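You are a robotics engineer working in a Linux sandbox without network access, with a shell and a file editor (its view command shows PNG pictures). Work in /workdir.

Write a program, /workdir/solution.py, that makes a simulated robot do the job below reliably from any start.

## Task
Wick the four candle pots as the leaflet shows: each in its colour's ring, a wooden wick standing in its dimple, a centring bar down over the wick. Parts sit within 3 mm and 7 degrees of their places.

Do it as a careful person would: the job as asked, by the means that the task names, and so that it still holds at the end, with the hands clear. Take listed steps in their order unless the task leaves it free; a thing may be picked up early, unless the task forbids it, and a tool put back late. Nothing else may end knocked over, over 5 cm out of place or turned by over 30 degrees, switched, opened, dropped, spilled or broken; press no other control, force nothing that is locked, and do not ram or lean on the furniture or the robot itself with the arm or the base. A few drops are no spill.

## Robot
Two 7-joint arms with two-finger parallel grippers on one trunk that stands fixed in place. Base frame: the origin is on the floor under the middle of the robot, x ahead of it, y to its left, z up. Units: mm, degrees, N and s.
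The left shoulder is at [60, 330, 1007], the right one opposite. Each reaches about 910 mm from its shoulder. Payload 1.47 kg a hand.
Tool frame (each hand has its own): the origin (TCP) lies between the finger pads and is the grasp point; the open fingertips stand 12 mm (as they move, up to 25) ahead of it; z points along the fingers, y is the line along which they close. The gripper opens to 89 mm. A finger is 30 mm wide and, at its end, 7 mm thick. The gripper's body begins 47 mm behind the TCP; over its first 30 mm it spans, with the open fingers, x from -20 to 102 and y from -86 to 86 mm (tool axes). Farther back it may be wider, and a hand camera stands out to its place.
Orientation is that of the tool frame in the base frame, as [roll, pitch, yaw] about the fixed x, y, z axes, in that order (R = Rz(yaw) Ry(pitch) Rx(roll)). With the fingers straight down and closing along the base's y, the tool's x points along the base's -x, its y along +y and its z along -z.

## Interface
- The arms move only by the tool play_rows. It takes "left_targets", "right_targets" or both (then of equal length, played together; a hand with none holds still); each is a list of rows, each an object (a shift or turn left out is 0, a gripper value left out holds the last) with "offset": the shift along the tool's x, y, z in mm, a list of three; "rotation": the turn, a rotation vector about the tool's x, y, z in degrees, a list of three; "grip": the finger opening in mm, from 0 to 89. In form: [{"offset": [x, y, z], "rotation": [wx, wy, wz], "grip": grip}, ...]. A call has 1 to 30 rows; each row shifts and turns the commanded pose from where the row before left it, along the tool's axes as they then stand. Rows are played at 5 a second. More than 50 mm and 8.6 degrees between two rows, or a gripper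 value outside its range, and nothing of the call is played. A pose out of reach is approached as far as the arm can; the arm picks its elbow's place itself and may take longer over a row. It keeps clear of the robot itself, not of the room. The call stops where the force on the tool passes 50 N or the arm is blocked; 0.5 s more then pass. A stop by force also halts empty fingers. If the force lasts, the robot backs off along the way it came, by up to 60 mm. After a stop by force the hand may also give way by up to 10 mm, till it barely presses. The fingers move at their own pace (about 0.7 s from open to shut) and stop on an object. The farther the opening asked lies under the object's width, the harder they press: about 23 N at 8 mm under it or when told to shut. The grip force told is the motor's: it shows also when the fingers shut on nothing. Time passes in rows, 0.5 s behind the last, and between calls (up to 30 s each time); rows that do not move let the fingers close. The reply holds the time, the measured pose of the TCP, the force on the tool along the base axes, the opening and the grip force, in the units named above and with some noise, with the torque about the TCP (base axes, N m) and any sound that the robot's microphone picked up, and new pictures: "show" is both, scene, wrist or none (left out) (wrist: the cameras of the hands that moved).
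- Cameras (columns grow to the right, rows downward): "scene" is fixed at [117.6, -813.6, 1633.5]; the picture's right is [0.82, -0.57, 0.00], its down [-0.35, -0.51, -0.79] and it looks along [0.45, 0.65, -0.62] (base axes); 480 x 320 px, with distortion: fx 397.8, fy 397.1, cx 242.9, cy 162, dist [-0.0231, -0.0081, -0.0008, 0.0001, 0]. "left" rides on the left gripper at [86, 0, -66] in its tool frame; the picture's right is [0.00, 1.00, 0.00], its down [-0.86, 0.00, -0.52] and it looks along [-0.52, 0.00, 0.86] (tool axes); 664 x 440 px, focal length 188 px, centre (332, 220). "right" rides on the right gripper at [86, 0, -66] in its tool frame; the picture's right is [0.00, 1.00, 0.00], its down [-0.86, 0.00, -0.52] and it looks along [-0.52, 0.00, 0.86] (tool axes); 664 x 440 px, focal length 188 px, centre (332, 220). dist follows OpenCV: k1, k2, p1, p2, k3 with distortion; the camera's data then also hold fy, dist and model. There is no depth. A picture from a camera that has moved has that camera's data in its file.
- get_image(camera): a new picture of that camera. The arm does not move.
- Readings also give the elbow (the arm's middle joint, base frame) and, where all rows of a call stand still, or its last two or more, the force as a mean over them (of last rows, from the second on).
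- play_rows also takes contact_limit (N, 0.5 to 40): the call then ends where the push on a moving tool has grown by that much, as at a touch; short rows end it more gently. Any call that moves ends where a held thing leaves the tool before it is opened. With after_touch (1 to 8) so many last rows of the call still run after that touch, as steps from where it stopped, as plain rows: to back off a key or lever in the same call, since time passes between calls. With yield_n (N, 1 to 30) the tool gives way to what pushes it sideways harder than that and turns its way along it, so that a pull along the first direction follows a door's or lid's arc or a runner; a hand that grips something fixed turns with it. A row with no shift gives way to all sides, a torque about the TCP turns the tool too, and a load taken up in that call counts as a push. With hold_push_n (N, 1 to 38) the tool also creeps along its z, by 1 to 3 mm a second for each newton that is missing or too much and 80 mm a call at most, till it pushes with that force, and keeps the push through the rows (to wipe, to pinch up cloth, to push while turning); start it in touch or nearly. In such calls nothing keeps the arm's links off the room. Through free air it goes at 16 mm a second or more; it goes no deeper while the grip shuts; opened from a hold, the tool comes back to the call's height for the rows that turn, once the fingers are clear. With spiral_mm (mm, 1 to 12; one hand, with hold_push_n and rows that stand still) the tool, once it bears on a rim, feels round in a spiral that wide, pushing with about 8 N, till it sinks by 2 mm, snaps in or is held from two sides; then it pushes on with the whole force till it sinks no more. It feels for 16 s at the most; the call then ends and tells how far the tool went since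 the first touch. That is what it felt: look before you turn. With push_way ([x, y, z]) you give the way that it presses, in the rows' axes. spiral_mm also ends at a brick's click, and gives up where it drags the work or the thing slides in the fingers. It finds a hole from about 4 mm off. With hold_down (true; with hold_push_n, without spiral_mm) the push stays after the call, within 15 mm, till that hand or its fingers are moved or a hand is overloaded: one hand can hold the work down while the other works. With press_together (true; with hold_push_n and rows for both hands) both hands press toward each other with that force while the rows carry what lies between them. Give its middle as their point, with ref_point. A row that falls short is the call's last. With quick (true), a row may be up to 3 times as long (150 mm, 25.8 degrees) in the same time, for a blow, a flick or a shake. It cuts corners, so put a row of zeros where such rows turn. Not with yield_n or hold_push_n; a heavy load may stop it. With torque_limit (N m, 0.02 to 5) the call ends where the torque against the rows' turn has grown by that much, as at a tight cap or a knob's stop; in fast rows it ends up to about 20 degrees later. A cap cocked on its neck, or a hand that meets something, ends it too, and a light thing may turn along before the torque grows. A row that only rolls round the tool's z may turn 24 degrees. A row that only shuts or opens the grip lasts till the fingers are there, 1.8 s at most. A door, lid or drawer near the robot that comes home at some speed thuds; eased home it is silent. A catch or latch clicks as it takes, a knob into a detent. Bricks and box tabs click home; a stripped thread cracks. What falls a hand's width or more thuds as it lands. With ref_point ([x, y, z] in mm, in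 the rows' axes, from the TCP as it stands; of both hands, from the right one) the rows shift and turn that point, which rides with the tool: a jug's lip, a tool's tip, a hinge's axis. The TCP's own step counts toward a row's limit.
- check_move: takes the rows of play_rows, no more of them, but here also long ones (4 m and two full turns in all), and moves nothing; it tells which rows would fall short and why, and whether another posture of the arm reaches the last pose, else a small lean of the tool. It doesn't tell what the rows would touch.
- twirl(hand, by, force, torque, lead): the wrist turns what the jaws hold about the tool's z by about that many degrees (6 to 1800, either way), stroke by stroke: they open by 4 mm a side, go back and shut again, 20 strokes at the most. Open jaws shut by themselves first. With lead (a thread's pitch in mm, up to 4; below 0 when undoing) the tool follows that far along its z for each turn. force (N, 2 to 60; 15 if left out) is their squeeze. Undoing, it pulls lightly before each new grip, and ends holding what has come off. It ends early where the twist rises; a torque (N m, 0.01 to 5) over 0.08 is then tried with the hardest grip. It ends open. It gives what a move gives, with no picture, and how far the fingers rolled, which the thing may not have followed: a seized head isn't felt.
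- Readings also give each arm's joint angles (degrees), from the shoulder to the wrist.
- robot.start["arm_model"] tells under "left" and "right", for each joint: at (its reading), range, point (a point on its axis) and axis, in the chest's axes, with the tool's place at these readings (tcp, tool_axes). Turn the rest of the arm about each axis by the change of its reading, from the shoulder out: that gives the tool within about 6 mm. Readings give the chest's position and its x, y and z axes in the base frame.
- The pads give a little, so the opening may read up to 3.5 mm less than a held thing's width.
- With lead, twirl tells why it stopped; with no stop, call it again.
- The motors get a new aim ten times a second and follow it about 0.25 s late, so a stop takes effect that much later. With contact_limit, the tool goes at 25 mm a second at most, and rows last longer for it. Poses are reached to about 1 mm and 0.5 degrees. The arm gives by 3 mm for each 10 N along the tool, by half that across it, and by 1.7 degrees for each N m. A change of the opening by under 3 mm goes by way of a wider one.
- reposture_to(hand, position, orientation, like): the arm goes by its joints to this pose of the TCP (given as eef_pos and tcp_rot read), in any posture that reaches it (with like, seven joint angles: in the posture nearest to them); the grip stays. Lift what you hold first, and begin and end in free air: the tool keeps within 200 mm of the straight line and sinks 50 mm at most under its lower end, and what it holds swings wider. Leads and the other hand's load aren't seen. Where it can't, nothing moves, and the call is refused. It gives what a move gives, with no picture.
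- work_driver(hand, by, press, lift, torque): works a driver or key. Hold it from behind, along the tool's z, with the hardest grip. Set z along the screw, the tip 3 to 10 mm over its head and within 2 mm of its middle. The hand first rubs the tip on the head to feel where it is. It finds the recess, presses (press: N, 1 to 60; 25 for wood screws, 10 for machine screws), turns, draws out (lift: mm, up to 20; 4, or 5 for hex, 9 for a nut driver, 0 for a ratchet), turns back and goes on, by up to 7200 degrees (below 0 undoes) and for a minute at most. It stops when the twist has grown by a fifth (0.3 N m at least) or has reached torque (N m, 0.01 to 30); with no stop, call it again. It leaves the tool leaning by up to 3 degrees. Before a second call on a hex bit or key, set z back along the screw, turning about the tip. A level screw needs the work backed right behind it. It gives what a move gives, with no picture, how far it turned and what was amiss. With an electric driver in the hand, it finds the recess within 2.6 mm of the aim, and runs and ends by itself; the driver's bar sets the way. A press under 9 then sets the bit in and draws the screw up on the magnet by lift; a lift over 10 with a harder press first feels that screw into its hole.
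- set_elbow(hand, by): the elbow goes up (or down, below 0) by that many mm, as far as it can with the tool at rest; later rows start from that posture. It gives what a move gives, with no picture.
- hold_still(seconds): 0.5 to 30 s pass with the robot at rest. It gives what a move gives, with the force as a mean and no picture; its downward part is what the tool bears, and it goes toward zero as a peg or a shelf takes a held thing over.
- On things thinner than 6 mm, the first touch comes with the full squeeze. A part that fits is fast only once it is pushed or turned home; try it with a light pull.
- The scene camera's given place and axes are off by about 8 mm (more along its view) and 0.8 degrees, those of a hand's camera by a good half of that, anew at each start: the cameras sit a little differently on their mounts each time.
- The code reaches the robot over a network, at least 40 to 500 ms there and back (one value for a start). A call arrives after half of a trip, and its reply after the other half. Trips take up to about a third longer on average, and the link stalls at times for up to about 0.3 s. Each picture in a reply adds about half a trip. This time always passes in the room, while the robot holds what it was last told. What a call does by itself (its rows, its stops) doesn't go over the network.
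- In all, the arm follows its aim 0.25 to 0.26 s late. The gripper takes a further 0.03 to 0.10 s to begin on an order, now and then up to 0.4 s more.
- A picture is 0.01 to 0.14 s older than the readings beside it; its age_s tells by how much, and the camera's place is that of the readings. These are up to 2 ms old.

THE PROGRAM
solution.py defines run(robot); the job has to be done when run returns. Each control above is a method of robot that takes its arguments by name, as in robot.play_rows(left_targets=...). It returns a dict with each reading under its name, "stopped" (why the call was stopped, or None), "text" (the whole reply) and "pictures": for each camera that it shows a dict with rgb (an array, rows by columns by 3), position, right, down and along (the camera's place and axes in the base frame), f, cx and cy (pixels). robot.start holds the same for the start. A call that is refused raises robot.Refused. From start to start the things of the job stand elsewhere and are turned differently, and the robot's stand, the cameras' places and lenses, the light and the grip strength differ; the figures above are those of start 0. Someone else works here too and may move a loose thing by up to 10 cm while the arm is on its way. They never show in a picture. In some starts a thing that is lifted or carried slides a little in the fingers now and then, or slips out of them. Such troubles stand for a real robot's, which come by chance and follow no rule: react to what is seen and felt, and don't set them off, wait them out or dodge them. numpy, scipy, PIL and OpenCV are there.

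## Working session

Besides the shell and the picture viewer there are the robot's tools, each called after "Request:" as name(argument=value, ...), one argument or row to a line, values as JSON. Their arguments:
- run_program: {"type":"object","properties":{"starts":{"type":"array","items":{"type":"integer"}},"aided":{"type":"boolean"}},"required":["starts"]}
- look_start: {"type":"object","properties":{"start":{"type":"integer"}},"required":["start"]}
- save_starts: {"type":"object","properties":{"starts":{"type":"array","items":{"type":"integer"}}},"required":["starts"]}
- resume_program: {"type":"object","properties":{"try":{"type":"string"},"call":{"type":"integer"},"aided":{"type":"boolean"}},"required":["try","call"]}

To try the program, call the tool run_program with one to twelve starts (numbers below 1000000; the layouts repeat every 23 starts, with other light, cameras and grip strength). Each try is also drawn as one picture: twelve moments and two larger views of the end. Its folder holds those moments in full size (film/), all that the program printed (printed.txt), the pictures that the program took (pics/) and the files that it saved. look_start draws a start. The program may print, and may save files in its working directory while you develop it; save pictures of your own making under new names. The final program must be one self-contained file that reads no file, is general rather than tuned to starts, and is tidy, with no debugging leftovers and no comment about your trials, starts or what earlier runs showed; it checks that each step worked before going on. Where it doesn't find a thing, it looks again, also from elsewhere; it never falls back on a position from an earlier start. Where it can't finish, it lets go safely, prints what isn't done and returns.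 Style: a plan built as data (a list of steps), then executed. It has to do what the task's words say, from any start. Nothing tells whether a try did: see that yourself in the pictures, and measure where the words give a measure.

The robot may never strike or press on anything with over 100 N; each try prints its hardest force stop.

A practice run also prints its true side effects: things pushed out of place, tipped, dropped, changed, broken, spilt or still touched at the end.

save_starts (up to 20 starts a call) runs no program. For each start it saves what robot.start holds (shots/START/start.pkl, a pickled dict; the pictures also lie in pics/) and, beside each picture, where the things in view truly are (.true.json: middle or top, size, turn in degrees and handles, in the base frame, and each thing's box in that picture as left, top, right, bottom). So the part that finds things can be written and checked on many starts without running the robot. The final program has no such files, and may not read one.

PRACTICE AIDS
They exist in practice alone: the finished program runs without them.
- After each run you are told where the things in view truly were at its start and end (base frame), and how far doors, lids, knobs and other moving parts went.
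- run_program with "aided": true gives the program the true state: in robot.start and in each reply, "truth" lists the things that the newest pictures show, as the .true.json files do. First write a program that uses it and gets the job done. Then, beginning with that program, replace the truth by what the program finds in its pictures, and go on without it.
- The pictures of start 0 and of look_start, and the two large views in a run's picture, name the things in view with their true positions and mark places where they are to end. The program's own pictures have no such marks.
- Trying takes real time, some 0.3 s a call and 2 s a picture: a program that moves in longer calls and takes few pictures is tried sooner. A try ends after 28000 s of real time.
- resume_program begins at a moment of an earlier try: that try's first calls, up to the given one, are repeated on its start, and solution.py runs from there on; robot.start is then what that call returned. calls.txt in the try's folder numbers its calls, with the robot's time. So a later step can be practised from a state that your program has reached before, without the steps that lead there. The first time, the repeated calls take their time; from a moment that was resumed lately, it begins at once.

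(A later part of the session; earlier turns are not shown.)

```bash
cd /workdir; for d in runs/00[89]_* runs/01[0-3]_*; do echo "#### $d"; grep -E "MOVED|LOST|lies|STOP|NO OPT|leant|Error|  end|roll [^0]|twist [^0]" $d/printed.txt | cut -c1-200; done
```

```text
#### runs/008_start12
 go l 1.6 [ 230.  200. 1350.] err [-0.3 -0.5  0.6] [-0.1 -0.2 -0. ] F [-0.4, -0.8, 0.6] w 88.8 0.0 str 605  ['the left forearm leant on something, up to 6 N']
 go r 44.7 [674.3 -47.1 962.1] err [-0.6  0.6 11.2] [-0.3 -0.   0.1] F [-0.8, -0.8, -0.7] w 55.6 21.1 str 527 stopped in row 5 (right hand): the force on the tool changed by as much as was asked; the 
  end [675.0, -47.0, 947.0] [922.0, 972.0] -120.0 0 ring [674.8 -46.4   0. ] -76.0
 go r 69.0 [ 693.6 -124.8  961.4] err [-0.3 -0.2 11.2] [0.1 0.1 0.2] F [-0.4, -0.3, 0.1] w 55.0 25.4 str 522 stopped in row 5 (right hand): the force on the tool changed by as much as was asked; the c
  end [694.0, -124.0, 947.0] [922.0, 972.0] -62.0 0 ring [ 694.2 -124.     0. ] -76.0
 go r 92.8 [ 712.2 -202.3  961.4] err [ 0.9 -0.5  8.9] [ 0.  -0.1 -0. ] F [0.2, -0.7, 0.6] w 55.5 22.2 str 512 stopped in row 6 (right hand): the force on the tool changed by as much as was asked; the
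  end [715.0, -202.0, 947.0] [922.0, 972.0] -76.0 0 ring [ 713.5 -201.6    0. ] -76.0
 go r 114.0 [ 731.4 -280.8  962.5] err [0.2 0.3 7.6] [ 0.1 -0.3 -0.3] F [1.9, 1.1, -0.5] w 56.2 21.5 str 542 stopped in row 6 (right hand): the force on the tool changed by as much as was asked; the c
  end [733.0, -280.0, 947.0] [922.0, 972.0] -49.0 0 ring [ 732.9 -279.2    0. ] -76.0
 go r 138.7 [665.5 -47.9 997.4] err [0.9 0.3 7.8] [-0.2  0.1  0. ] F [-0.3, -0.3, 0.2] w 8.8 26.2 str 572 stopped in row 16 (right hand): the force on the tool changed by as much as was asked; the com
  end [676.0, -46.0, 963.0] [927.0, 999.0] -64.0 0 ring [674.8 -46.4   0. ] -76.0
 go r 160.4 [ 684.9 -125.9  997.4] err [ 0.1 -0.1  8.8] [0.4 0.2 0.1] F [-0.2, 0.6, 0.1] w 9.0 25.8 str 561 stopped in row 16 (right hand): the force on the tool changed by as much as was asked; the c
  end [695.0, -124.0, 963.0] [927.0, 999.0] -75.0 0 ring [ 694.2 -124.     0. ] -76.0
 go r 181.9 [ 703.7 -203.2  997.4] err [ 0.  -0.2  8.4] [ 0.  -0.1 -0.1] F [-0.2, -0.6, -0.4] w 8.7 26.0 str 559 stopped in row 16 (right hand): the force on the tool changed by as much as was asked; 
  end [713.0, -202.0, 963.0] [927.0, 999.0] -84.0 0 ring [ 713.5 -201.6    0. ] -76.0
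 go r 205.4 [ 723.6 -281.5  996. ] err [0.7 0.  9.3] [0.3 0.1 0.3] F [-0.2, -0.2, 1.0] w 8.8 25.7 str 567 stopped in row 15 (right hand): the force on the tool changed by as much as was asked; the com
  end [733.0, -280.0, 963.0] [927.0, 999.0] -103.0 0 ring [ 732.9 -279.2    0. ] -76.0
  roll 0 twist 5.0
 go r 229.0 [ 731.4 -277.   992.8] err [0.5 0.4 5.7] [ 0.2  0.  -0.1] F [0.3, 0.1, 0.2] w 19.9 23.0 str 623 stopped in row 5 (right hand): the force on the tool changed by as much as was asked; the co
  end [733.0, -279.0, 974.0] [967.0, 981.0] -76.0 0 ring [ 732.9 -279.2    0. ] -76.0
  roll 0 twist 5.0
 go r 254.4 [ 712.8 -199.7  992.8] err [-0.6  0.7  6.3] [-0.1 -0.1  0. ] F [-0.2, 0.4, 0.3] w 19.8 23.6 str 629 stopped in row 5 (right hand): the force on the tool changed by as much as was asked; th
  end [713.0, -202.0, 974.0] [967.0, 981.0] -76.0 0 ring [ 713.5 -201.6    0. ] -76.0
  NO OPTION
 go r 279.1 [675.8 -50.6 992.5] err [0.1 0.  6.9] [ 0.2 -0.  -0.1] F [0.3, -0.2, 0.6] w 20.1 22.5 str 612 stopped in row 5 (right hand): the force on the tool changed by as much as was asked; the comm
  end [675.0, -46.0, 974.0] [967.0, 981.0] 104.0 0 ring [674.8 -46.4   0. ] -76.0
#### runs/008_start15
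  MOVED pink candle pot [704.0, -412.0, 935.0] [756.0, -422.0, 935.0] -80.0 0 t 29.8
 go r 47.4 [709.7 -27.5 961.2] err [ 0.4  0.7 14.2] [ 0.1  0.  -0.2] F [-0.3, -1.0, -0.2] w 56.0 17.8 str 566 stopped in row 5 (right hand): the force on the tool changed by as much as was asked; the 
  end [710.0, -27.0, 947.0] [922.0, 972.0] -79.0 0 ring [711.5 -27.    0. ] -85.0
 go r 70.4 [ 715.6 -107.3  960.3] err [0.1 1.  8.1] [-0.1 -0.   0.1] F [-0.5, -0.5, 1.1] w 55.9 18.6 str 540 stopped in row 6 (right hand): the force on the tool changed by as much as was asked; the c
  end [718.0, -106.0, 947.0] [922.0, 972.0] -128.0 0 ring [ 718.5 -106.7    0. ] -85.0
 go r 94.0 [ 723.5 -186.7  962.3] err [-0.3  0.4  5.5] [-0.  -0.3  0.1] F [1.2, -0.1, 0.8] w 55.6 20.9 str 526 stopped in row 6 (right hand): the force on the tool changed by as much as was asked; the
  end [726.0, -186.0, 947.0] [922.0, 972.0] -109.0 0 ring [ 725.5 -186.4    0. ] -85.0
 go r 117.0 [ 731.2 -265.7  962.9] err [ 1.5 -0.7  4.5] [ 0.3  0.  -0.1] F [0.4, 0.3, 0.8] w 55.7 20.2 str 522 stopped in row 6 (right hand): the force on the tool changed by as much as was asked; the
  end [734.0, -266.0, 947.0] [922.0, 972.0] -73.0 0 ring [ 732.4 -266.1    0. ] -85.0
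 go r 141.7 [702.3 -30.5 997.6] err [ 0.  -0.3 10.8] [ 0.2 -0.2  0. ] F [-0.5, 0.2, 0.5] w 8.8 20.9 str 608 stopped in row 15 (right hand): the force on the tool changed by as much as was asked; the c
  end [708.0, -28.0, 964.0] [926.0, 1002.0] -47.0 8 ring [711.5 -27.    0. ] -85.0
 go r 162.7 [ 709.5 -108.3  998. ] err [0.3 0.8 9.7] [ 0.2 -0.1  0.1] F [0.5, 0.0, 0.8] w 8.7 21.3 str 588 stopped in row 15 (right hand): the force on the tool changed by as much as was asked; the co
  end [718.0, -106.0, 963.0] [927.0, 999.0] -116.0 0 ring [ 718.5 -106.7    0. ] -85.0
 go r 184.3 [ 716.  -188.5  997. ] err [-1.3 -0.7  9.6] [ 0.  -0.1 -0.1] F [0.0, -0.1, 0.2] w 9.1 20.7 str 573 stopped in row 16 (right hand): the force on the tool changed by as much as was asked; th
  end [725.0, -188.0, 963.0] [927.0, 999.0] -73.0 0 ring [ 725.5 -186.4    0. ] -85.0
 go r 206.6 [ 722.8 -268.2  996.4] err [0.6 0.5 8.3] [-0.1  0.1 -0.1] F [0.2, 0.0, 0.8] w 9.0 21.0 str 568 stopped in row 16 (right hand): the force on the tool changed by as much as was asked; the co
  end [733.0, -266.0, 963.0] [927.0, 999.0] -60.0 0 ring [ 732.4 -266.1    0. ] -85.0
  roll -2 twist -10.0
 go r 231.4 [ 732.5 -269.9  993. ] err [-0.2  0.6  7.3] [-0.   0.2  0.1] F [0.0, 1.1, 0.1] w 19.8 18.5 str 635 stopped in row 4 (right hand): the force on the tool changed by as much as was asked; the
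  end [733.0, -266.0, 974.0] [967.0, 981.0] 95.0 0 ring [ 732.4 -266.1    0. ] -85.0
  roll 0 twist -10.0
 go r 259.1 [ 726.  -189.5  992.6] err [-0.4  0.1  6.9] [-0.1 -0.1  0.1] F [-0.4, -0.2, 0.4] w 20.0 18.6 str 635 stopped in row 5 (right hand): the force on the tool changed by as much as was asked; t
  end [725.0, -187.0, 974.0] [967.0, 981.0] 95.0 0 ring [ 725.5 -186.4    0. ] -85.0
  roll 0 twist -10.0
 go r 286.5 [ 719.1 -109.8  992.1] err [-0.4  0.7  6.6] [ 0.1  0.1 -0.3] F [-0.3, -0.3, 0.3] w 19.8 18.7 str 636 stopped in row 5 (right hand): the force on the tool changed by as much as was asked; t
  end [718.0, -108.0, 974.0] [967.0, 981.0] 95.0 0 ring [ 718.5 -106.7    0. ] -85.0
  roll 0 twist -5.0
 go r 309.6 [ 712.   -30.2 1006.2] err [ 0.1 -0.3 22.6] [ 0.  -0.3 -0.1] F [-0.3, -0.2, 0.4] w 20.2 19.3 str 624 stopped in row 4 (right hand): the force on the tool changed by as much as was asked; t
 go r 311.6 [ 712.2  -29.7 1014. ] err [ 0.5  0.1 14.5] [ 0.1 -0.2  0.1] F [-0.1, 0.2, 1.5] w 20.2 18.9 str 639 stopped in row 3 (right hand): the force on the tool changed by as much as was asked; th
  end [726.0, -26.0, 979.0] [972.0, 986.0] 92.0 180 ring [711.5 -27.    0. ] -85.0
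#### runs/008_start2
 go r 50.2 [668.7 -42.5 959.5] err [ 0.9  0.6 16.2] [ 0.1  0.4 -0.3] F [-0.7, -1.3, -1.3] w 55.2 25.0 str 524 stopped in row 4 (right hand): the force on the tool changed by as much as was asked; the 
  end [670.0, -41.0, 947.0] [922.0, 972.0] -89.0 0 ring [670.7 -41.9   0. ] -87.0
 go r 79.7 [ 673.2 -121.6  961.7] err [0.2 0.1 9.5] [-0.  -0.   0.1] F [0.6, 0.3, 1.1] w 55.1 25.0 str 497 stopped in row 6 (right hand): the force on the tool changed by as much as was asked; the com
  end [675.0, -121.0, 947.0] [922.0, 972.0] -90.0 0 ring [ 674.9 -121.8    0. ] -87.0
 go r 111.1 [ 675.9 -202.7  960.5] err [-0.2  0.3  9.1] [ 0.  -0.1 -0. ] F [0.3, 0.4, -0.3] w 55.2 24.4 str 478 stopped in row 6 (right hand): the force on the tool changed by as much as was asked; th
  end [678.0, -202.0, 947.0] [922.0, 972.0] -90.0 0 ring [ 679.1 -201.7    0. ] -87.0
 go r 141.9 [ 681.6 -281.3  959.8] err [-0.5  1.4 10.1] [-0.3 -0.1 -0.1] F [-0.3, -0.4, 0.4] w 55.9 22.1 str 473 stopped in row 6 (right hand): the force on the tool changed by as much as was asked; t
  end [684.0, -280.0, 947.0] [922.0, 972.0] -109.0 0 ring [ 683.3 -281.6    0. ] -87.0
 go r 169.7 [660.6 -43.9 995.8] err [0.6 0.7 9.7] [ 0.2  0.  -0. ] F [0.2, 0.3, 0.2] w 9.1 24.5 str 569 stopped in row 15 (right hand): the force on the tool changed by as much as was asked; the comma
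  end [670.0, -41.0, 963.0] [927.0, 999.0] -76.0 0 ring [670.7 -41.9   0. ] -87.0
 go r 195.5 [ 663.8 -123.5  997.5] err [-0.7  0.   8.8] [ 0.1 -0.2  0.4] F [-0.2, -0.1, 0.5] w 8.7 24.7 str 543 stopped in row 16 (right hand): the force on the tool changed by as much as was asked; t
  end [674.0, -122.0, 963.0] [927.0, 999.0] -110.0 0 ring [ 674.9 -121.8    0. ] -87.0
 go r 220.4 [ 669.5 -202.9  997.8] err [ 0.4 -0.4  8.2] [-0.   0.1 -0.1] F [-1.0, 0.1, 0.7] w 8.8 24.8 str 528 stopped in row 15 (right hand): the force on the tool changed by as much as was asked; th
  end [679.0, -202.0, 963.0] [927.0, 999.0] -91.0 0 ring [ 679.1 -201.7    0. ] -87.0
 go r 249.2 [ 673.8 -283.8  998. ] err [0.4 1.  7.2] [0.3 0.4 0. ] F [-0.4, -0.1, 1.2] w 8.8 25.5 str 522 stopped in row 16 (right hand): the force on the tool changed by as much as was asked; the com
  end [684.0, -281.0, 963.0] [927.0, 999.0] -86.0 0 ring [ 683.3 -281.6    0. ] -87.0
 go r 280.9 [ 683.7 -282.6  993.1] err [0.8 0.  5.5] [-0.1  0.2 -0.1] F [-0.3, 0.6, 0.2] w 19.8 21.9 str 594 stopped in row 5 (right hand): the force on the tool changed by as much as was asked; the c
  end [684.0, -281.0, 974.0] [967.0, 981.0] 93.0 0 ring [ 683.3 -281.6    0. ] -87.0
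 go r 311.1 [ 680.2 -205.4  992.3] err [-0.1  0.7  7.8] [0.1 0.  0.1] F [-0.1, -0.3, 0.2] w 20.0 20.1 str 587 stopped in row 5 (right hand): the force on the tool changed by as much as was asked; the 
  end [680.0, -203.0, 974.0] [967.0, 981.0] 93.0 0 ring [ 679.1 -201.7    0. ] -87.0
 go r 339.8 [ 674.1 -125.   992.7] err [-0.4  0.1  7.1] [-0.1 -0.1 -0.1] F [0.3, -0.2, 0.8] w 20.2 21.2 str 573 stopped in row 4 (right hand): the force on the tool changed by as much as was asked; th
  end [674.0, -120.0, 974.0] [967.0, 981.0] 93.0 0 ring [ 674.9 -121.8    0. ] -87.0
 go r 368.7 [671.  -45.  991.4] err [0.4 0.8 8.1] [-0.2 -0.1 -0.2] F [0.3, 0.1, -1.0] w 20.3 20.6 str 600 stopped in row 5 (right hand): the force on the tool changed by as much as was asked; the comm
  end [671.0, -43.0, 974.0] [967.0, 981.0] 93.0 0 ring [670.7 -41.9   0. ] -87.0
#### runs/008_start21
 go r 42.3 [746.1 -48.4 962. ] err [-0.6  0.3 11.9] [-0.1  0.3  0.1] F [-2.5, 2.0, -1.7] w 55.7 22.5 str 589 stopped in row 5 (right hand): the force on the tool changed by as much as was asked; the c
  end [747.0, -48.0, 947.0] [922.0, 972.0] -98.0 0 ring [747.7 -47.8   0. ] -111.0
 go r 66.5 [ 715.5 -123.4  959.9] err [ 1.1 -0.5 15.4] [ 0.  -0.1  0.1] F [-0.6, 0.4, 0.3] w 55.4 27.5 str 534 stopped in row 5 (right hand): the force on the tool changed by as much as was asked; the
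  end [719.0, -123.0, 947.0] [922.0, 972.0] -90.0 0 ring [ 719.  -122.4    0. ] -111.0
 go r 89.3 [ 687.8 -197.1  960.9] err [-0.2 -0.4  8.6] [ 0.2 -0.6 -0.1] F [1.8, 0.2, -0.5] w 55.6 22.8 str 490 stopped in row 6 (right hand): the force on the tool changed by as much as was asked; the
  end [690.0, -197.0, 947.0] [922.0, 972.0] -63.0 0 ring [ 690.3 -197.1    0. ] -111.0
 go r 111.6 [ 659.8 -272.1  959.6] err [ 0.6 -0.8  7.8] [ 0.  -0.2  0.1] F [1.4, -0.9, 0.0] w 55.7 22.6 str 453 stopped in row 6 (right hand): the force on the tool changed by as much as was asked; th
  end [662.0, -272.0, 947.0] [922.0, 972.0] -61.0 0 ring [ 661.7 -271.8    0. ] -111.0
 go r 137.6 [736.5 -51.7 997. ] err [0.5 0.  9.4] [ 0.2 -0.5 -0.1] F [0.6, 0.5, 0.3] w 8.9 27.9 str 608 stopped in row 16 (right hand): the force on the tool changed by as much as was asked; the comma
  end [746.0, -48.0, 963.0] [927.0, 999.0] -57.0 0 ring [747.7 -47.8   0. ] -111.0
 go r 161.0 [ 710.  -124.5  997.7] err [ 0.1 -0.6  6.3] [-0.1 -0.1  0.3] F [0.7, 0.2, -0.3] w 9.0 28.3 str 583 stopped in row 16 (right hand): the force on the tool changed by as much as was asked; th
  end [720.0, -123.0, 963.0] [927.0, 999.0] -96.0 0 ring [ 719.  -122.4    0. ] -111.0
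 go r 182.2 [ 680.2 -199.3  997.2] err [ 1.1 -0.2  7.8] [-0.1 -0.   0.1] F [-0.1, -0.4, 0.3] w 8.9 27.6 str 538 stopped in row 16 (right hand): the force on the tool changed by as much as was asked; t
  end [690.0, -198.0, 963.0] [927.0, 999.0] -92.0 0 ring [ 690.3 -197.1    0. ] -111.0
 go r 205.4 [ 650.1 -273.6  998. ] err [ 0.2 -0.2  7.1] [ 0.  -0.1  0. ] F [0.2, 1.1, 1.4] w 8.7 27.6 str 501 stopped in row 16 (right hand): the force on the tool changed by as much as was asked; the
  end [661.0, -272.0, 963.0] [927.0, 999.0] -90.0 0 ring [ 661.7 -271.8    0. ] -111.0
 go r 231.0 [ 660.2 -274.4  993.3] err [ 0.4 -0.5  5.5] [-0.2 -0.2 -0.2] F [-0.6, -0.6, 0.7] w 20.1 24.6 str 527 stopped in row 5 (right hand): the force on the tool changed by as much as was asked; t
  end [662.0, -272.0, 974.0] [967.0, 981.0] 69.0 0 ring [ 661.7 -271.8    0. ] -111.0
 go r 257.4 [ 689.7 -198.3  994. ] err [0.5 1.1 6.4] [-0.3  0.   0.1] F [0.9, 0.7, -0.4] w 20.0 24.9 str 554 stopped in row 5 (right hand): the force on the tool changed by as much as was asked; the c
  end [690.0, -197.0, 974.0] [967.0, 981.0] 69.0 0 ring [ 690.3 -197.1    0. ] -111.0
 go r 281.1 [ 717.5 -123.8  991.4] err [ 0.4 -1.4  7.5] [0.2 0.  0.4] F [-0.6, -0.2, 1.1] w 19.6 22.0 str 552 stopped in row 4 (right hand): the force on the tool changed by as much as was asked; the 
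  end [718.0, -124.0, 974.0] [967.0, 981.0] 69.0 0 ring [ 719.  -122.4    0. ] -111.0
  roll 0 twist -5.0
 go r 305.1 [746.5 -49.7 993.9] err [-0.3 -1.   4.6] [ 0.1 -0.  -0.1] F [0.6, 0.0, -0.2] w 20.3 22.0 str 630 stopped in row 6 (right hand): the force on the tool changed by as much as was asked; the c
  end [747.0, -48.0, 974.0] [967.0, 981.0] 69.0 0 ring [747.7 -47.8   0. ] -111.0
#### runs/008_start5
 go r 51.7 [688.  -34.4 960.4] err [-0.4 -0.1  8.6] [ 0.2 -0.1 -0.2] F [-0.8, -1.4, -0.2] w 55.6 23.0 str 544 stopped in row 6 (right hand): the force on the tool changed by as much as was asked; the 
  end [689.0, -34.0, 947.0] [922.0, 972.0] -96.0 0 ring [689.9 -33.6   0. ] -78.0
 go r 81.5 [ 701.8 -112.   961.7] err [0.6 0.3 7.8] [ 0.2 -0.4  0.1] F [0.3, 0.1, -0.3] w 55.8 23.3 str 526 stopped in row 6 (right hand): the force on the tool changed by as much as was asked; the co
  end [707.0, -111.0, 947.0] [922.0, 972.0] -82.0 0 ring [ 706.6 -111.8    0. ] -78.0
 go r 111.2 [ 722.8 -190.2  961.2] err [ 0.  -0.1  6.9] [-0.1 -0.   0.3] F [0.8, 0.2, -0.3] w 55.4 27.6 str 524 stopped in row 6 (right hand): the force on the tool changed by as much as was asked; th
  end [724.0, -190.0, 947.0] [922.0, 972.0] -63.0 0 ring [ 723.2 -190.1    0. ] -78.0
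 go r 143.7 [ 739.  -269.5  958.4] err [ 0.6  0.4 17.2] [-0.1 -0.   0.2] F [-1.0, -0.1, 0.8] w 55.9 27.0 str 528 stopped in row 4 (right hand): the force on the tool changed by as much as was asked; t
  end [740.0, -267.0, 947.0] [922.0, 972.0] -73.0 0 ring [ 739.8 -268.3    0. ] -78.0
 go r 171.6 [679.8 -35.7 997.6] err [ 0.5 -0.6  8.7] [-0.2 -0.   0. ] F [0.1, 1.1, 1.1] w 8.9 28.3 str 589 stopped in row 15 (right hand): the force on the tool changed by as much as was asked; the co
  end [690.0, -34.0, 963.0] [927.0, 999.0] -118.0 0 ring [689.9 -33.6   0. ] -78.0
 go r 200.1 [ 697.1 -112.7  995.6] err [-0.1 -1.  10.3] [ 0.4 -0.   0.2] F [-0.2, -0.3, -0.2] w 8.6 27.6 str 575 stopped in row 16 (right hand): the force on the tool changed by as much as was asked; 
  end [706.0, -112.0, 963.0] [927.0, 999.0] -114.0 0 ring [ 706.6 -111.8    0. ] -78.0
 go r 226.1 [ 714.2 -191.6  997.1] err [ 1.6 -0.3  7.8] [ 0.1  0.  -0.2] F [0.8, -0.1, 0.0] w 9.0 28.1 str 571 stopped in row 16 (right hand): the force on the tool changed by as much as was asked; th
  end [723.0, -191.0, 963.0] [927.0, 999.0] -71.0 0 ring [ 723.2 -190.1    0. ] -78.0
 go r 252.8 [ 730.1 -270.2  999.5] err [-1.4  1.4  4.9] [-0.1 -0.6  0.1] F [0.3, -0.1, 1.0] w 8.8 27.5 str 575 stopped in row 16 (right hand): the force on the tool changed by as much as was asked; th
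  end [739.0, -267.0, 963.0] [927.0, 999.0] -58.0 0 ring [ 739.8 -268.3    0. ] -78.0
  roll 0 twist 10.0
 go r 283.7 [ 739.3 -266.2  993.7] err [0.  0.5 5.3] [-0.3 -0.1  0. ] F [0.1, -0.4, 0.6] w 19.9 24.4 str 635 stopped in row 5 (right hand): the force on the tool changed by as much as was asked; the c
  end [740.0, -268.0, 974.0] [967.0, 981.0] -78.0 0 ring [ 739.8 -268.3    0. ] -78.0
  roll -4 twist -5.0
 go r 313.8 [ 722.6 -193.1  993.1] err [-0.9  0.1  6.7] [ 0.1 -0.1  0.1] F [0.3, -0.3, 0.0] w 20.2 22.8 str 629 stopped in row 5 (right hand): the force on the tool changed by as much as was asked; th
  end [723.0, -190.0, 974.0] [967.0, 981.0] 102.0 0 ring [ 723.2 -190.1    0. ] -78.0
  roll 0 twist -10.0
 go r 343.6 [ 707.5 -115.1  993. ] err [0.3 0.  7.8] [ 0.4 -0.   0. ] F [0.2, -0.3, -0.1] w 19.9 24.6 str 635 stopped in row 5 (right hand): the force on the tool changed by as much as was asked; the 
  end [707.0, -112.0, 974.0] [967.0, 981.0] 102.0 0 ring [ 706.6 -111.8    0. ] -78.0
  roll 0 twist -5.0
 go r 376.7 [689.9 -36.5 992.7] err [ 0.7 -0.6  6.1] [-0.   0.2 -0.2] F [-0.5, 0.7, 0.5] w 20.1 23.5 str 632 stopped in row 5 (right hand): the force on the tool changed by as much as was asked; the c
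  end [690.0, -35.0, 974.0] [967.0, 981.0] 102.0 0 ring [689.9 -33.6   0. ] -78.0
#### runs/008_start7
 go r 43.5 [669.7 -45.4 961.3] err [-0.2 -0.1  7.7] [0.2 0.1 0.3] F [-0.4, 0.4, 0.7] w 55.8 21.6 str 524 stopped in row 6 (right hand): the force on the tool changed by as much as was asked; the comma
  end [671.0, -45.0, 947.0] [922.0, 972.0] -80.0 0 ring [671.  -44.8   0. ] -63.0
  MOVED green candle pot [698.0, -521.0, 935.0] [687.0, -568.0, 935.0] -78.0 0 t 56.4
  MOVED green candle pot [687.0, -568.0, 935.0] [678.0, -604.0, 935.0] -77.0 0 t 58.0
 go r 67.5 [ 705.9 -116.9  961.6] err [ 0.5 -0.8  6.9] [ 0.4 -0.3  0.2] F [0.8, -0.3, 0.0] w 56.0 20.7 str 529 stopped in row 6 (right hand): the force on the tool changed by as much as was asked; the
  end [707.0, -117.0, 947.0] [922.0, 972.0] -58.0 0 ring [ 707.3 -116.1    0. ] -63.0
 go r 93.3 [ 742.  -187.5  962. ] err [-0.2  0.4  7.7] [-0.1 -0.1  0.3] F [-0.7, 0.6, 0.8] w 55.8 25.7 str 551 stopped in row 6 (right hand): the force on the tool changed by as much as was asked; the
  end [744.0, -187.0, 947.0] [922.0, 972.0] -96.0 0 ring [ 743.6 -187.4    0. ] -63.0
 go r 117.5 [ 778.6 -259.1  961.7] err [-0.2 -0.3 13.8] [ 0.   0.  -0.3] F [0.2, -0.5, -0.2] w 55.9 21.6 str 571 stopped in row 4 (right hand): the force on the tool changed by as much as was asked; t
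  end [780.0, -258.0, 947.0] [922.0, 972.0] -71.0 0 ring [ 779.9 -258.7    0. ] -63.0
 go r 140.8 [661.2 -46.3 996.2] err [ 0.2 -0.5  9.3] [-0.  -0.3  0.2] F [-0.1, 0.2, -0.8] w 8.7 25.7 str 569 stopped in row 15 (right hand): the force on the tool changed by as much as was asked; the 
  end [671.0, -45.0, 963.0] [927.0, 999.0] -79.0 0 ring [671.  -44.8   0. ] -63.0
 go r 159.7 [ 697.9 -118.2  995.4] err [-0.2 -0.5  9.8] [-0.   0.1  0.3] F [-0.4, 0.4, 0.2] w 8.7 26.2 str 574 stopped in row 15 (right hand): the force on the tool changed by as much as was asked; th
  end [708.0, -117.0, 963.0] [927.0, 999.0] -77.0 0 ring [ 707.3 -116.1    0. ] -63.0
 go r 180.1 [ 735.1 -189.   997.4] err [0.4 0.1 8.2] [0. 0. 0.] F [-0.1, 0.7, 0.0] w 8.4 26.1 str 590 stopped in row 16 (right hand): the force on the tool changed by as much as was asked; the command
  end [744.0, -187.0, 963.0] [927.0, 999.0] -100.0 0 ring [ 743.6 -187.4    0. ] -63.0
 go r 200.8 [ 769.  -261.1  996.7] err [ 1.  -0.2  9.7] [-0.  -0.4 -0.1] F [-0.1, 0.9, 1.0] w 9.0 25.9 str 590 stopped in row 16 (right hand): the force on the tool changed by as much as was asked; th
  end [780.0, -260.0, 963.0] [927.0, 999.0] -89.0 0 ring [ 779.9 -258.7    0. ] -63.0
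  roll 0 twist 5.0
 go r 226.6 [ 778.7 -255.8  992.2] err [-0.4  0.5  6.3] [ 0.3  0.1 -0.1] F [0.2, 0.0, 0.4] w 20.0 23.3 str 634 stopped in row 5 (right hand): the force on the tool changed by as much as was asked; the
  end [780.0, -258.0, 974.0] [967.0, 981.0] -63.0 0 ring [ 779.9 -258.7    0. ] -63.0
  roll 0 twist 10.0
 go r 249.6 [ 742.5 -185.2  992.4] err [0.  0.7 6.7] [-0.2 -0.2 -0.2] F [-0.2, -0.5, 0.4] w 20.1 21.3 str 635 stopped in row 5 (right hand): the force on the tool changed by as much as was asked; the 
  end [744.0, -186.0, 974.0] [967.0, 981.0] -63.0 0 ring [ 743.6 -187.4    0. ] -63.0
  roll 0 twist 10.0
 go r 275.0 [ 706.  -114.3  993.7] err [0.1 0.4 5.1] [-0.3  0.   0. ] F [0.7, 0.6, 1.4] w 19.9 22.8 str 632 stopped in row 5 (right hand): the force on the tool changed by as much as was asked; the co
  end [707.0, -115.0, 974.0] [967.0, 981.0] -63.0 0 ring [ 707.3 -116.1    0. ] -63.0
  roll 2 twist 5.0
 go r 297.2 [668.8 -42.2 993.2] err [ 0.  -1.   5.5] [-0.1  0.2  0.2] F [-0.4, -1.0, 0.2] w 19.9 21.1 str 630 stopped in row 5 (right hand): the force on the tool changed by as much as was asked; the 
  end [670.0, -45.0, 974.0] [967.0, 981.0] -63.0 0 ring [671.  -44.8   0. ] -63.0
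#### runs/01[0-3]_*grep: runs/01[0-3]_*/printed.txt: No such file or directory
```

```bash
cd /workdir && ls && ls dev runs && cat dev/aided.py
```

```text
dev
m.png
m2.png
ortho.py
pics
runs
shots
show.py
solution.py
start0
tr.py
tr2.py
dev:
aided.py
base.py
cal0.py
geo0.py
geo1.py
reach.py
wall.py

runs:
003_start8
004_start0
005_start0
006_start0
007_start0
008_start12
008_start15
008_start2
008_start21
008_start5
008_start7
import numpy as np, cv2, pickle
from scipy.spatial.transform import Rotation as Rot
def rotm(v): return Rot.from_rotvec(np.radians(v)).as_matrix()
def rotv(R): return np.degrees(Rot.from_matrix(R).as_rotvec())
def tool(heading, lean=0.0): return rotm([0,0,heading]) @ rotm([0,-lean,0]) @ np.diag([1.,-1,-1])
def unit(a): return np.array([np.cos(np.radians(a)),np.sin(np.radians(a)),0])
UP=np.array([0,0,1.])
S={'left':np.array([60,330,1007.]),'right':np.array([60,-330,1007.])}
def stretch(h,p,R):
    z=R[:,2]; d=np.array(p)-247*z-S[h]; a=d@z; return np.hypot(a,np.linalg.norm(d-a*z)-76)
def tip(w): return np.interp(w,[0,8,20,40,60,75,89],[24.6,25.1,25.4,24.2,21.3,17.3,12.2])
def handpts(w):
    t=tip(w); P=[]
    def box(x0,x1,y0,y1,z0,z1):
        g=np.stack(np.meshgrid(*[np.linspace(a,b,int(np.ceil(abs(b-a)/7))+1) for a,b in((x0,x1),(y0,y1),(z0,z1))]),-1).reshape(-1,3)
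        P.extend([g,g*[1,-1,1]])
    h=w/2
    box(-15,15,h,h+7,t-42,t); box(-10,10,h+7,h+13,t-42,t-16); box(-16,16,h,h+17,t-56,t-41); box(-14,14,h+17,h+31,t-68,t-56); box(-10,10,h+31,h+45,t-80,t-66)
    box(-20,20,0,52,-54,-47); box(-60,-35,0,20,-100,-93); box(70,102,0,16,-72,-58)
    return np.vstack(P)
def clear(P,obs):
    best=99
    for (x,y,yaw,hl,hw,r,top) in obs:
        d=P[:,:2]-[x,y]; u=unit(yaw)[:2]; a=np.abs(d@u)-hl; b=np.abs(d@[-u[1],u[0]])-hw
        hd=np.hypot(np.maximum(a,0),np.maximum(b,0))+np.minimum(np.maximum(a,b),0)-r
        best=min(best,np.maximum(hd,P[:,2]-top).min())
    return best
class Bot:
    def __init__(s, robot):
        s.r=robot; s.last=robot.start; s.n=0; s.cmd={h:s.pose(h) for h in S}; s.T=[]; s.upd(robot.start['truth'])
    def upd(s,truth):
        for n in set(t['name'] for t in truth):
            new=[t for t in truth if t['name']==n]; old=[t for t in s.T if t['name']==n]
            pairs=sorted((np.linalg.norm(np.subtract(a['centre'],b['centre'])),i,j) for i,a in enumerate(new) for j,b in enumerate(old))
            ui,uj=set(),set(); cap=4 if n in('wooden wick','centring bar','candle wick') else 2 if 'slab' in n else 1
            for d,i,j in pairs:
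                if i in ui or j in uj or (d>5 and len(old)<cap): continue
                if d>3 and old[j] is not getattr(s,'held',None): print('  MOVED',n,old[j]['centre'],new[i]['centre'],new[i]['yaw'],new[i]['tilt'],'t',s.last['time'])
                ui.add(i);uj.add(j); old[j].update(new[i])
            s.T+=[dict(t) for i,t in enumerate(new) if i not in ui]
    def obs(s,skip=()):
        o=[]
        for t in s.T:
            if any(t is k for k in skip) or 'foot_top_z' not in t: continue
            x,y,z=t['centre']; top=t['foot_top_z'][1]
            if 'pot' in t['name']: o.append((x,y,0,0,0,28,top))
            elif t['name']=='wooden wick': o+=[(x,y,0,0,0,4,top),(x,y,0,0,0,12,top-60)]
            else: o.append((x,y,t['yaw'],t['size'][0]/2,t['size'][1]/2,0,top))
        return o
    def pose(s,h):
        return np.array(s.last[h+'_eef_pos'],float), Rot.from_euler('xyz',s.last[h+'_tcp_rot'],degrees=True).as_matrix()
    def go(s,h,p,R=None,grip=None,step=45,look=None,rest=0,**kw):
        p0,R0=s.pose(h); R=s.cmd[h][1] if R is None else R
        if p is None: p,R=p0,R0
        p=np.array(p,float)
        w=rotv(R0.T@R); n=int(max(1,np.ceil(np.linalg.norm(p-p0)/step),np.ceil(np.linalg.norm(w)/8)))
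        rows=[]
        for i in range(n):
            Ri=R0@rotm(w*i/n)
            row={'offset':(Ri.T@(p-p0)/n).tolist(),'rotation':(w/n).tolist()}
            if grip is not None: row['grip']=float(grip)
            rows.append(row)
        rows+=[{'offset':[0,0,0]}]*(2 if look else rest)
        if look: kw['show']='wrist'
        s.last=s.r.play_rows(**{h+'_targets':rows},**kw)
        q,Q=s.pose(h); s.cmd[h]=(p,R)
        if s.last['stopped']:
            d=(p-p0)/max(np.linalg.norm(p-p0),1e-6); s.cmd[h]=(p0+d*((q-p0)@d),R) if 'line' in s.last['stopped'] else (q,Q)
        extra=[l for l in s.last['text'].split('\n') if not l.startswith(('left_','right_','time','chest','stopped','pictures','right joints','left joints'))]
        print(' go',h[0],s.last['time'],p.round(1),'err',(q-p).round(1),rotv(Q@R.T).round(1),'F',s.last[h+'_wrist_force'],'w',s.last[h+'_gripper_width'],s.last[h+'_finger_force'],'str %d'%stretch(h,p,R),(s.last['stopped'] or '')[:120],extra or '')
        s.upd(s.last['truth'])
        if s.last['stopped'] and 'as much' not in s.last['stopped']: print('  STOP',s.last['stopped'])
        if look:
            pic=dict(s.last['pictures'][h]); pic['reading']={k:v for k,v in s.last.items() if k not in('pictures','truth')}; pic['truth']=[dict(t) for t in s.T]; pic['hand']=h
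            pickle.dump(pic,open('p%03d_%s.pkl'%(s.n,look),'wb')); s.n+=1
        if getattr(s,'held',None) is not None:
            t=s.held; print('    held',t['name'],((t['centre']-q)@Q).round(1),t['centre'],'yaw',t['yaw'],'tilt',t['tilt'])
        return s.last
    def exact(s,h,p,R):
        for i in range(2):
            q,Q=s.pose(h); e=p-q
            if np.linalg.norm(e[:2])<0.8: break
            s.go(h,p,R,rest=1)
    def travel(s,h,p,R,z,**kw):
        p0,R0=s.cmd[h]
        if p0[2]<z-2: s.go(h,[p0[0],p0[1],z],R0)
        if p[2]<z-2: s.go(h,[p[0],p[1],z],R); s.go(h,p,R,**kw)
        else: s.go(h,p,R,**kw)
def run(robot):
    b=Bot(robot); h='right'; np.set_printoptions(suppress=True)
    b.go('left',[230,200,1350],tool(180,0)); print(b.last['left_elbow'],b.last['left_joint angles'])
    b.go(h,[500,-300,1170],tool(90,5))
    for p,hd,l in [([540,-470,1100],0,30),([660,-420,1080],-30,35),([540,-200,1090],0,30),([600,-150,1050],-55,15),([640,-180,1050],10,45),([600,-180,1050],70,20),([550,30,1080],20,30),([640,60,1060],30,40)]:
        b.go(h,p,tool(hd,l),look='survey')
    rack=[t for t in b.T if 'rack' in t['name']][0]
    def ring(k): return np.array([*rack['centre'][:2],0])+unit(rack['yaw'])*(k-1.5)*80+unit(rack['yaw']+90)*5
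    def job(t,k,kind):
        print('==',kind,k,t['centre'],t['yaw'])
        for attempt in range(3):
            c=np.array([*t['centre'][:2],t['foot_top_z'][1]])
            W,opn={'pot':(56,70),'wick':(8,26),'bar':(20,36)}[kind]
            top={'pot':972,'wick':999,'bar':981}[kind]; lift={'pot':16,'wick':53,'bar':36}[kind]
            def tcp(c,hd,l):
                low=tip(W)*np.cos(np.radians(l))+15*np.sin(np.radians(l))
                if kind=='pot': return c+UP*(low-29)-unit(hd)*2
                if kind=='wick': return c+UP*(low-22)-unit(hd)*(6+l*.25)
                return c+UP*(low-11.5)-unit(hd)*(l*.1)
            g=ring(k)+UP*top; opts=[]
            pots=[q for q in b.T if 'pot' in q['name'] and np.linalg.norm(np.subtract(q['centre'][:2],g[:2]))<8]
            ob=b.obs([t]); ob2=b.obs([t]+[q for q in b.T if kind=='bar' and np.linalg.norm(np.subtract(q['centre'][:2],g[:2]))<8])
            HP,HQ=handpts(opn),handpts(W+9)
            for l in range(10,46,5):
                A=[(min(clear(HP@tool(hd,l).T+tcp(c,hd,l),ob),10)-abs(hd-10)*.01,hd) for hd in ([t['yaw']] if kind=='bar' else range(-80,91,10)) if stretch(h,tcp(c,hd,l)+UP*50,tool(hd,l))<643]
                B=[(min(clear(HQ@tool(hd,l).T+tcp(g,hd,l),ob2),6)-abs(hd-10)*.01-max(0,stretch(h,tcp(g,hd,l)+UP*lift,tool(hd,l))-630)*.1,hd) for hd in range(-60,71,10) if stretch(h,tcp(g,hd,l)+UP*lift,tool(hd,l))<644]
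                if kind=='bar': B=[(-abs(ro)*.5,(hd,ro)) for hd in (rack['yaw'],rack['yaw']+180) for ro in range(-8,9,2) if stretch(h,tcp(g,hd,l)+UP*8,rotm(unit(hd)*ro)@tool(hd,l))<642]
                if A and B: opts.append((max(A)[0]+max(B)[0]-abs(l-(15 if kind=='wick' else 25))*.1,l,max(A),max(B)))
            if not opts: print('  NO OPTION'); return False
            _,l,(ca,ha),(cb,hb)=max(opts); print('  lean',l,'pick',ha,round(ca,1),'place',hb,round(cb,1))
            R=tool(ha,l); p=tcp(c,ha,l)
            b.travel(h,p+UP*45-unit(ha)*10,R,1040,grip=opn,look=kind+'_pre')
            if np.linalg.norm(c[:2]-t['centre'][:2])>2: continue
            b.go(h,p+UP*25,R,rest=1)
            if np.linalg.norm(c[:2]-t['centre'][:2])>2: continue
            b.exact(h,p+UP*25,R)
            b.go(h,b.pose(h)[0]-UP*25,R,step=5,contact_limit=4)
            if np.linalg.norm(c[:2]-t['centre'][:2])>2: continue
            b.held=t
            b.go(h,None,grip=max(W-9,0),rest=1)
            b.go(h,b.pose(h)[0]+UP*20,R,look=kind+'_lift',step=10)
            def lost():
                if b.last[h+'_gripper_width']>W-4 and np.linalg.norm(t['centre']-b.pose(h)[0])<60: return False
                print('  LOST',b.last['text']); b.held=None; b.go(h,b.pose(h)[0]+UP*30,grip=opn,look='lost')
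                for hd in (0,40): b.go(h,[t['centre'][0]-50,t['centre'][1],1050],tool(hd,30),look='lost')
                print('  lies',t); return True
            if lost():
                if t['tilt']>10: return False
                continue
            ro=0
            if kind=='bar': hb,ro=hb
            R3=rotm(unit(hb)*ro)@tool(hb,l); off=(tcp(g,hb,l)-g)@tool(hb,l); p3=g+R3@off
            tw=0
            while stretch(h,g+rotm([0,0,tw])@R3@off+UP*lift,rotm([0,0,tw])@R3)>638 and abs(tw)<60: tw-=5*np.sign(hb-15)
            R2=rotm([0,0,tw])@R3; p2=g+R2@off; print('  roll',ro,'twist',tw)
            z={'pot':1040,'wick':1065,'bar':1038}[kind]
            gone=False
            for q,Q,lk in (([*b.pose(h)[0][:2],z],R,None),([*p2[:2],z],R2,None),(p2+UP*lift,R2,kind+'_hover')):
                b.go(h,q,Q,look=lk)
                if b.last['stopped'] and lost(): gone=True; break
            if gone or lost():
                if t['tilt']>10: return False
                continue
            e=g-[*t['centre'][:2],0]; e[2]=0; print('  corr',e)
            aim=b.pose(h)[0]+(e if np.linalg.norm(e)>1.6 else (p2-b.pose(h)[0])*[1,1,0]); b.exact(h,aim,R2)
            if kind=='bar':
                b.go(h,b.pose(h)[0]-UP*(lift-8),R2,step=4,contact_limit=3,look='bar_thread')
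                if tw: b.go(h,p3+UP*8,R3)
                b.go(h,b.pose(h)[0]-UP*14,R3,step=3,contact_limit=3,look=kind+'_down')
            else: b.go(h,b.pose(h)[0]-UP*(lift+8),R2,step=4,contact_limit=4 if kind=='pot' else 3)
            print('  z vs plan',b.pose(h)[0][2]-p3[2])
            b.go(h,None,grip=W+9,rest=1); b.held=None; t0=t['centre']
            b.go(h,b.pose(h)[0]+UP*14,R3); b.go(h,p2+UP*40,R2,step=15,look=kind+'_done')
            print('  end',t['centre'],t['foot_top_z'],t['yaw'],t['tilt'],'ring',ring(k).round(1),rack['yaw'])
            return True
    for k,col in enumerate(['pink','yellow','green','blue']):
        job([t for t in b.T if t['name']==col+' candle pot'][0],k,'pot')
    for k,t in enumerate(sorted([t for t in b.T if t['name']=='wooden wick'],key=lambda t:-t['centre'][1])): job(t,k,'wick')
    for k,t in enumerate(sorted([t for t in b.T if t['name']=='centring bar'],key=lambda t:t['centre'][0])): job(t,3-k,'bar')
    for p,hd,l in [([600,-100,1070],0,30),([600,-230,1070],0,30)]:
        b.go(h,p,tool(hd,l),look='final')
    b.go(h,[450,-300,1150],tool(0,20))
```

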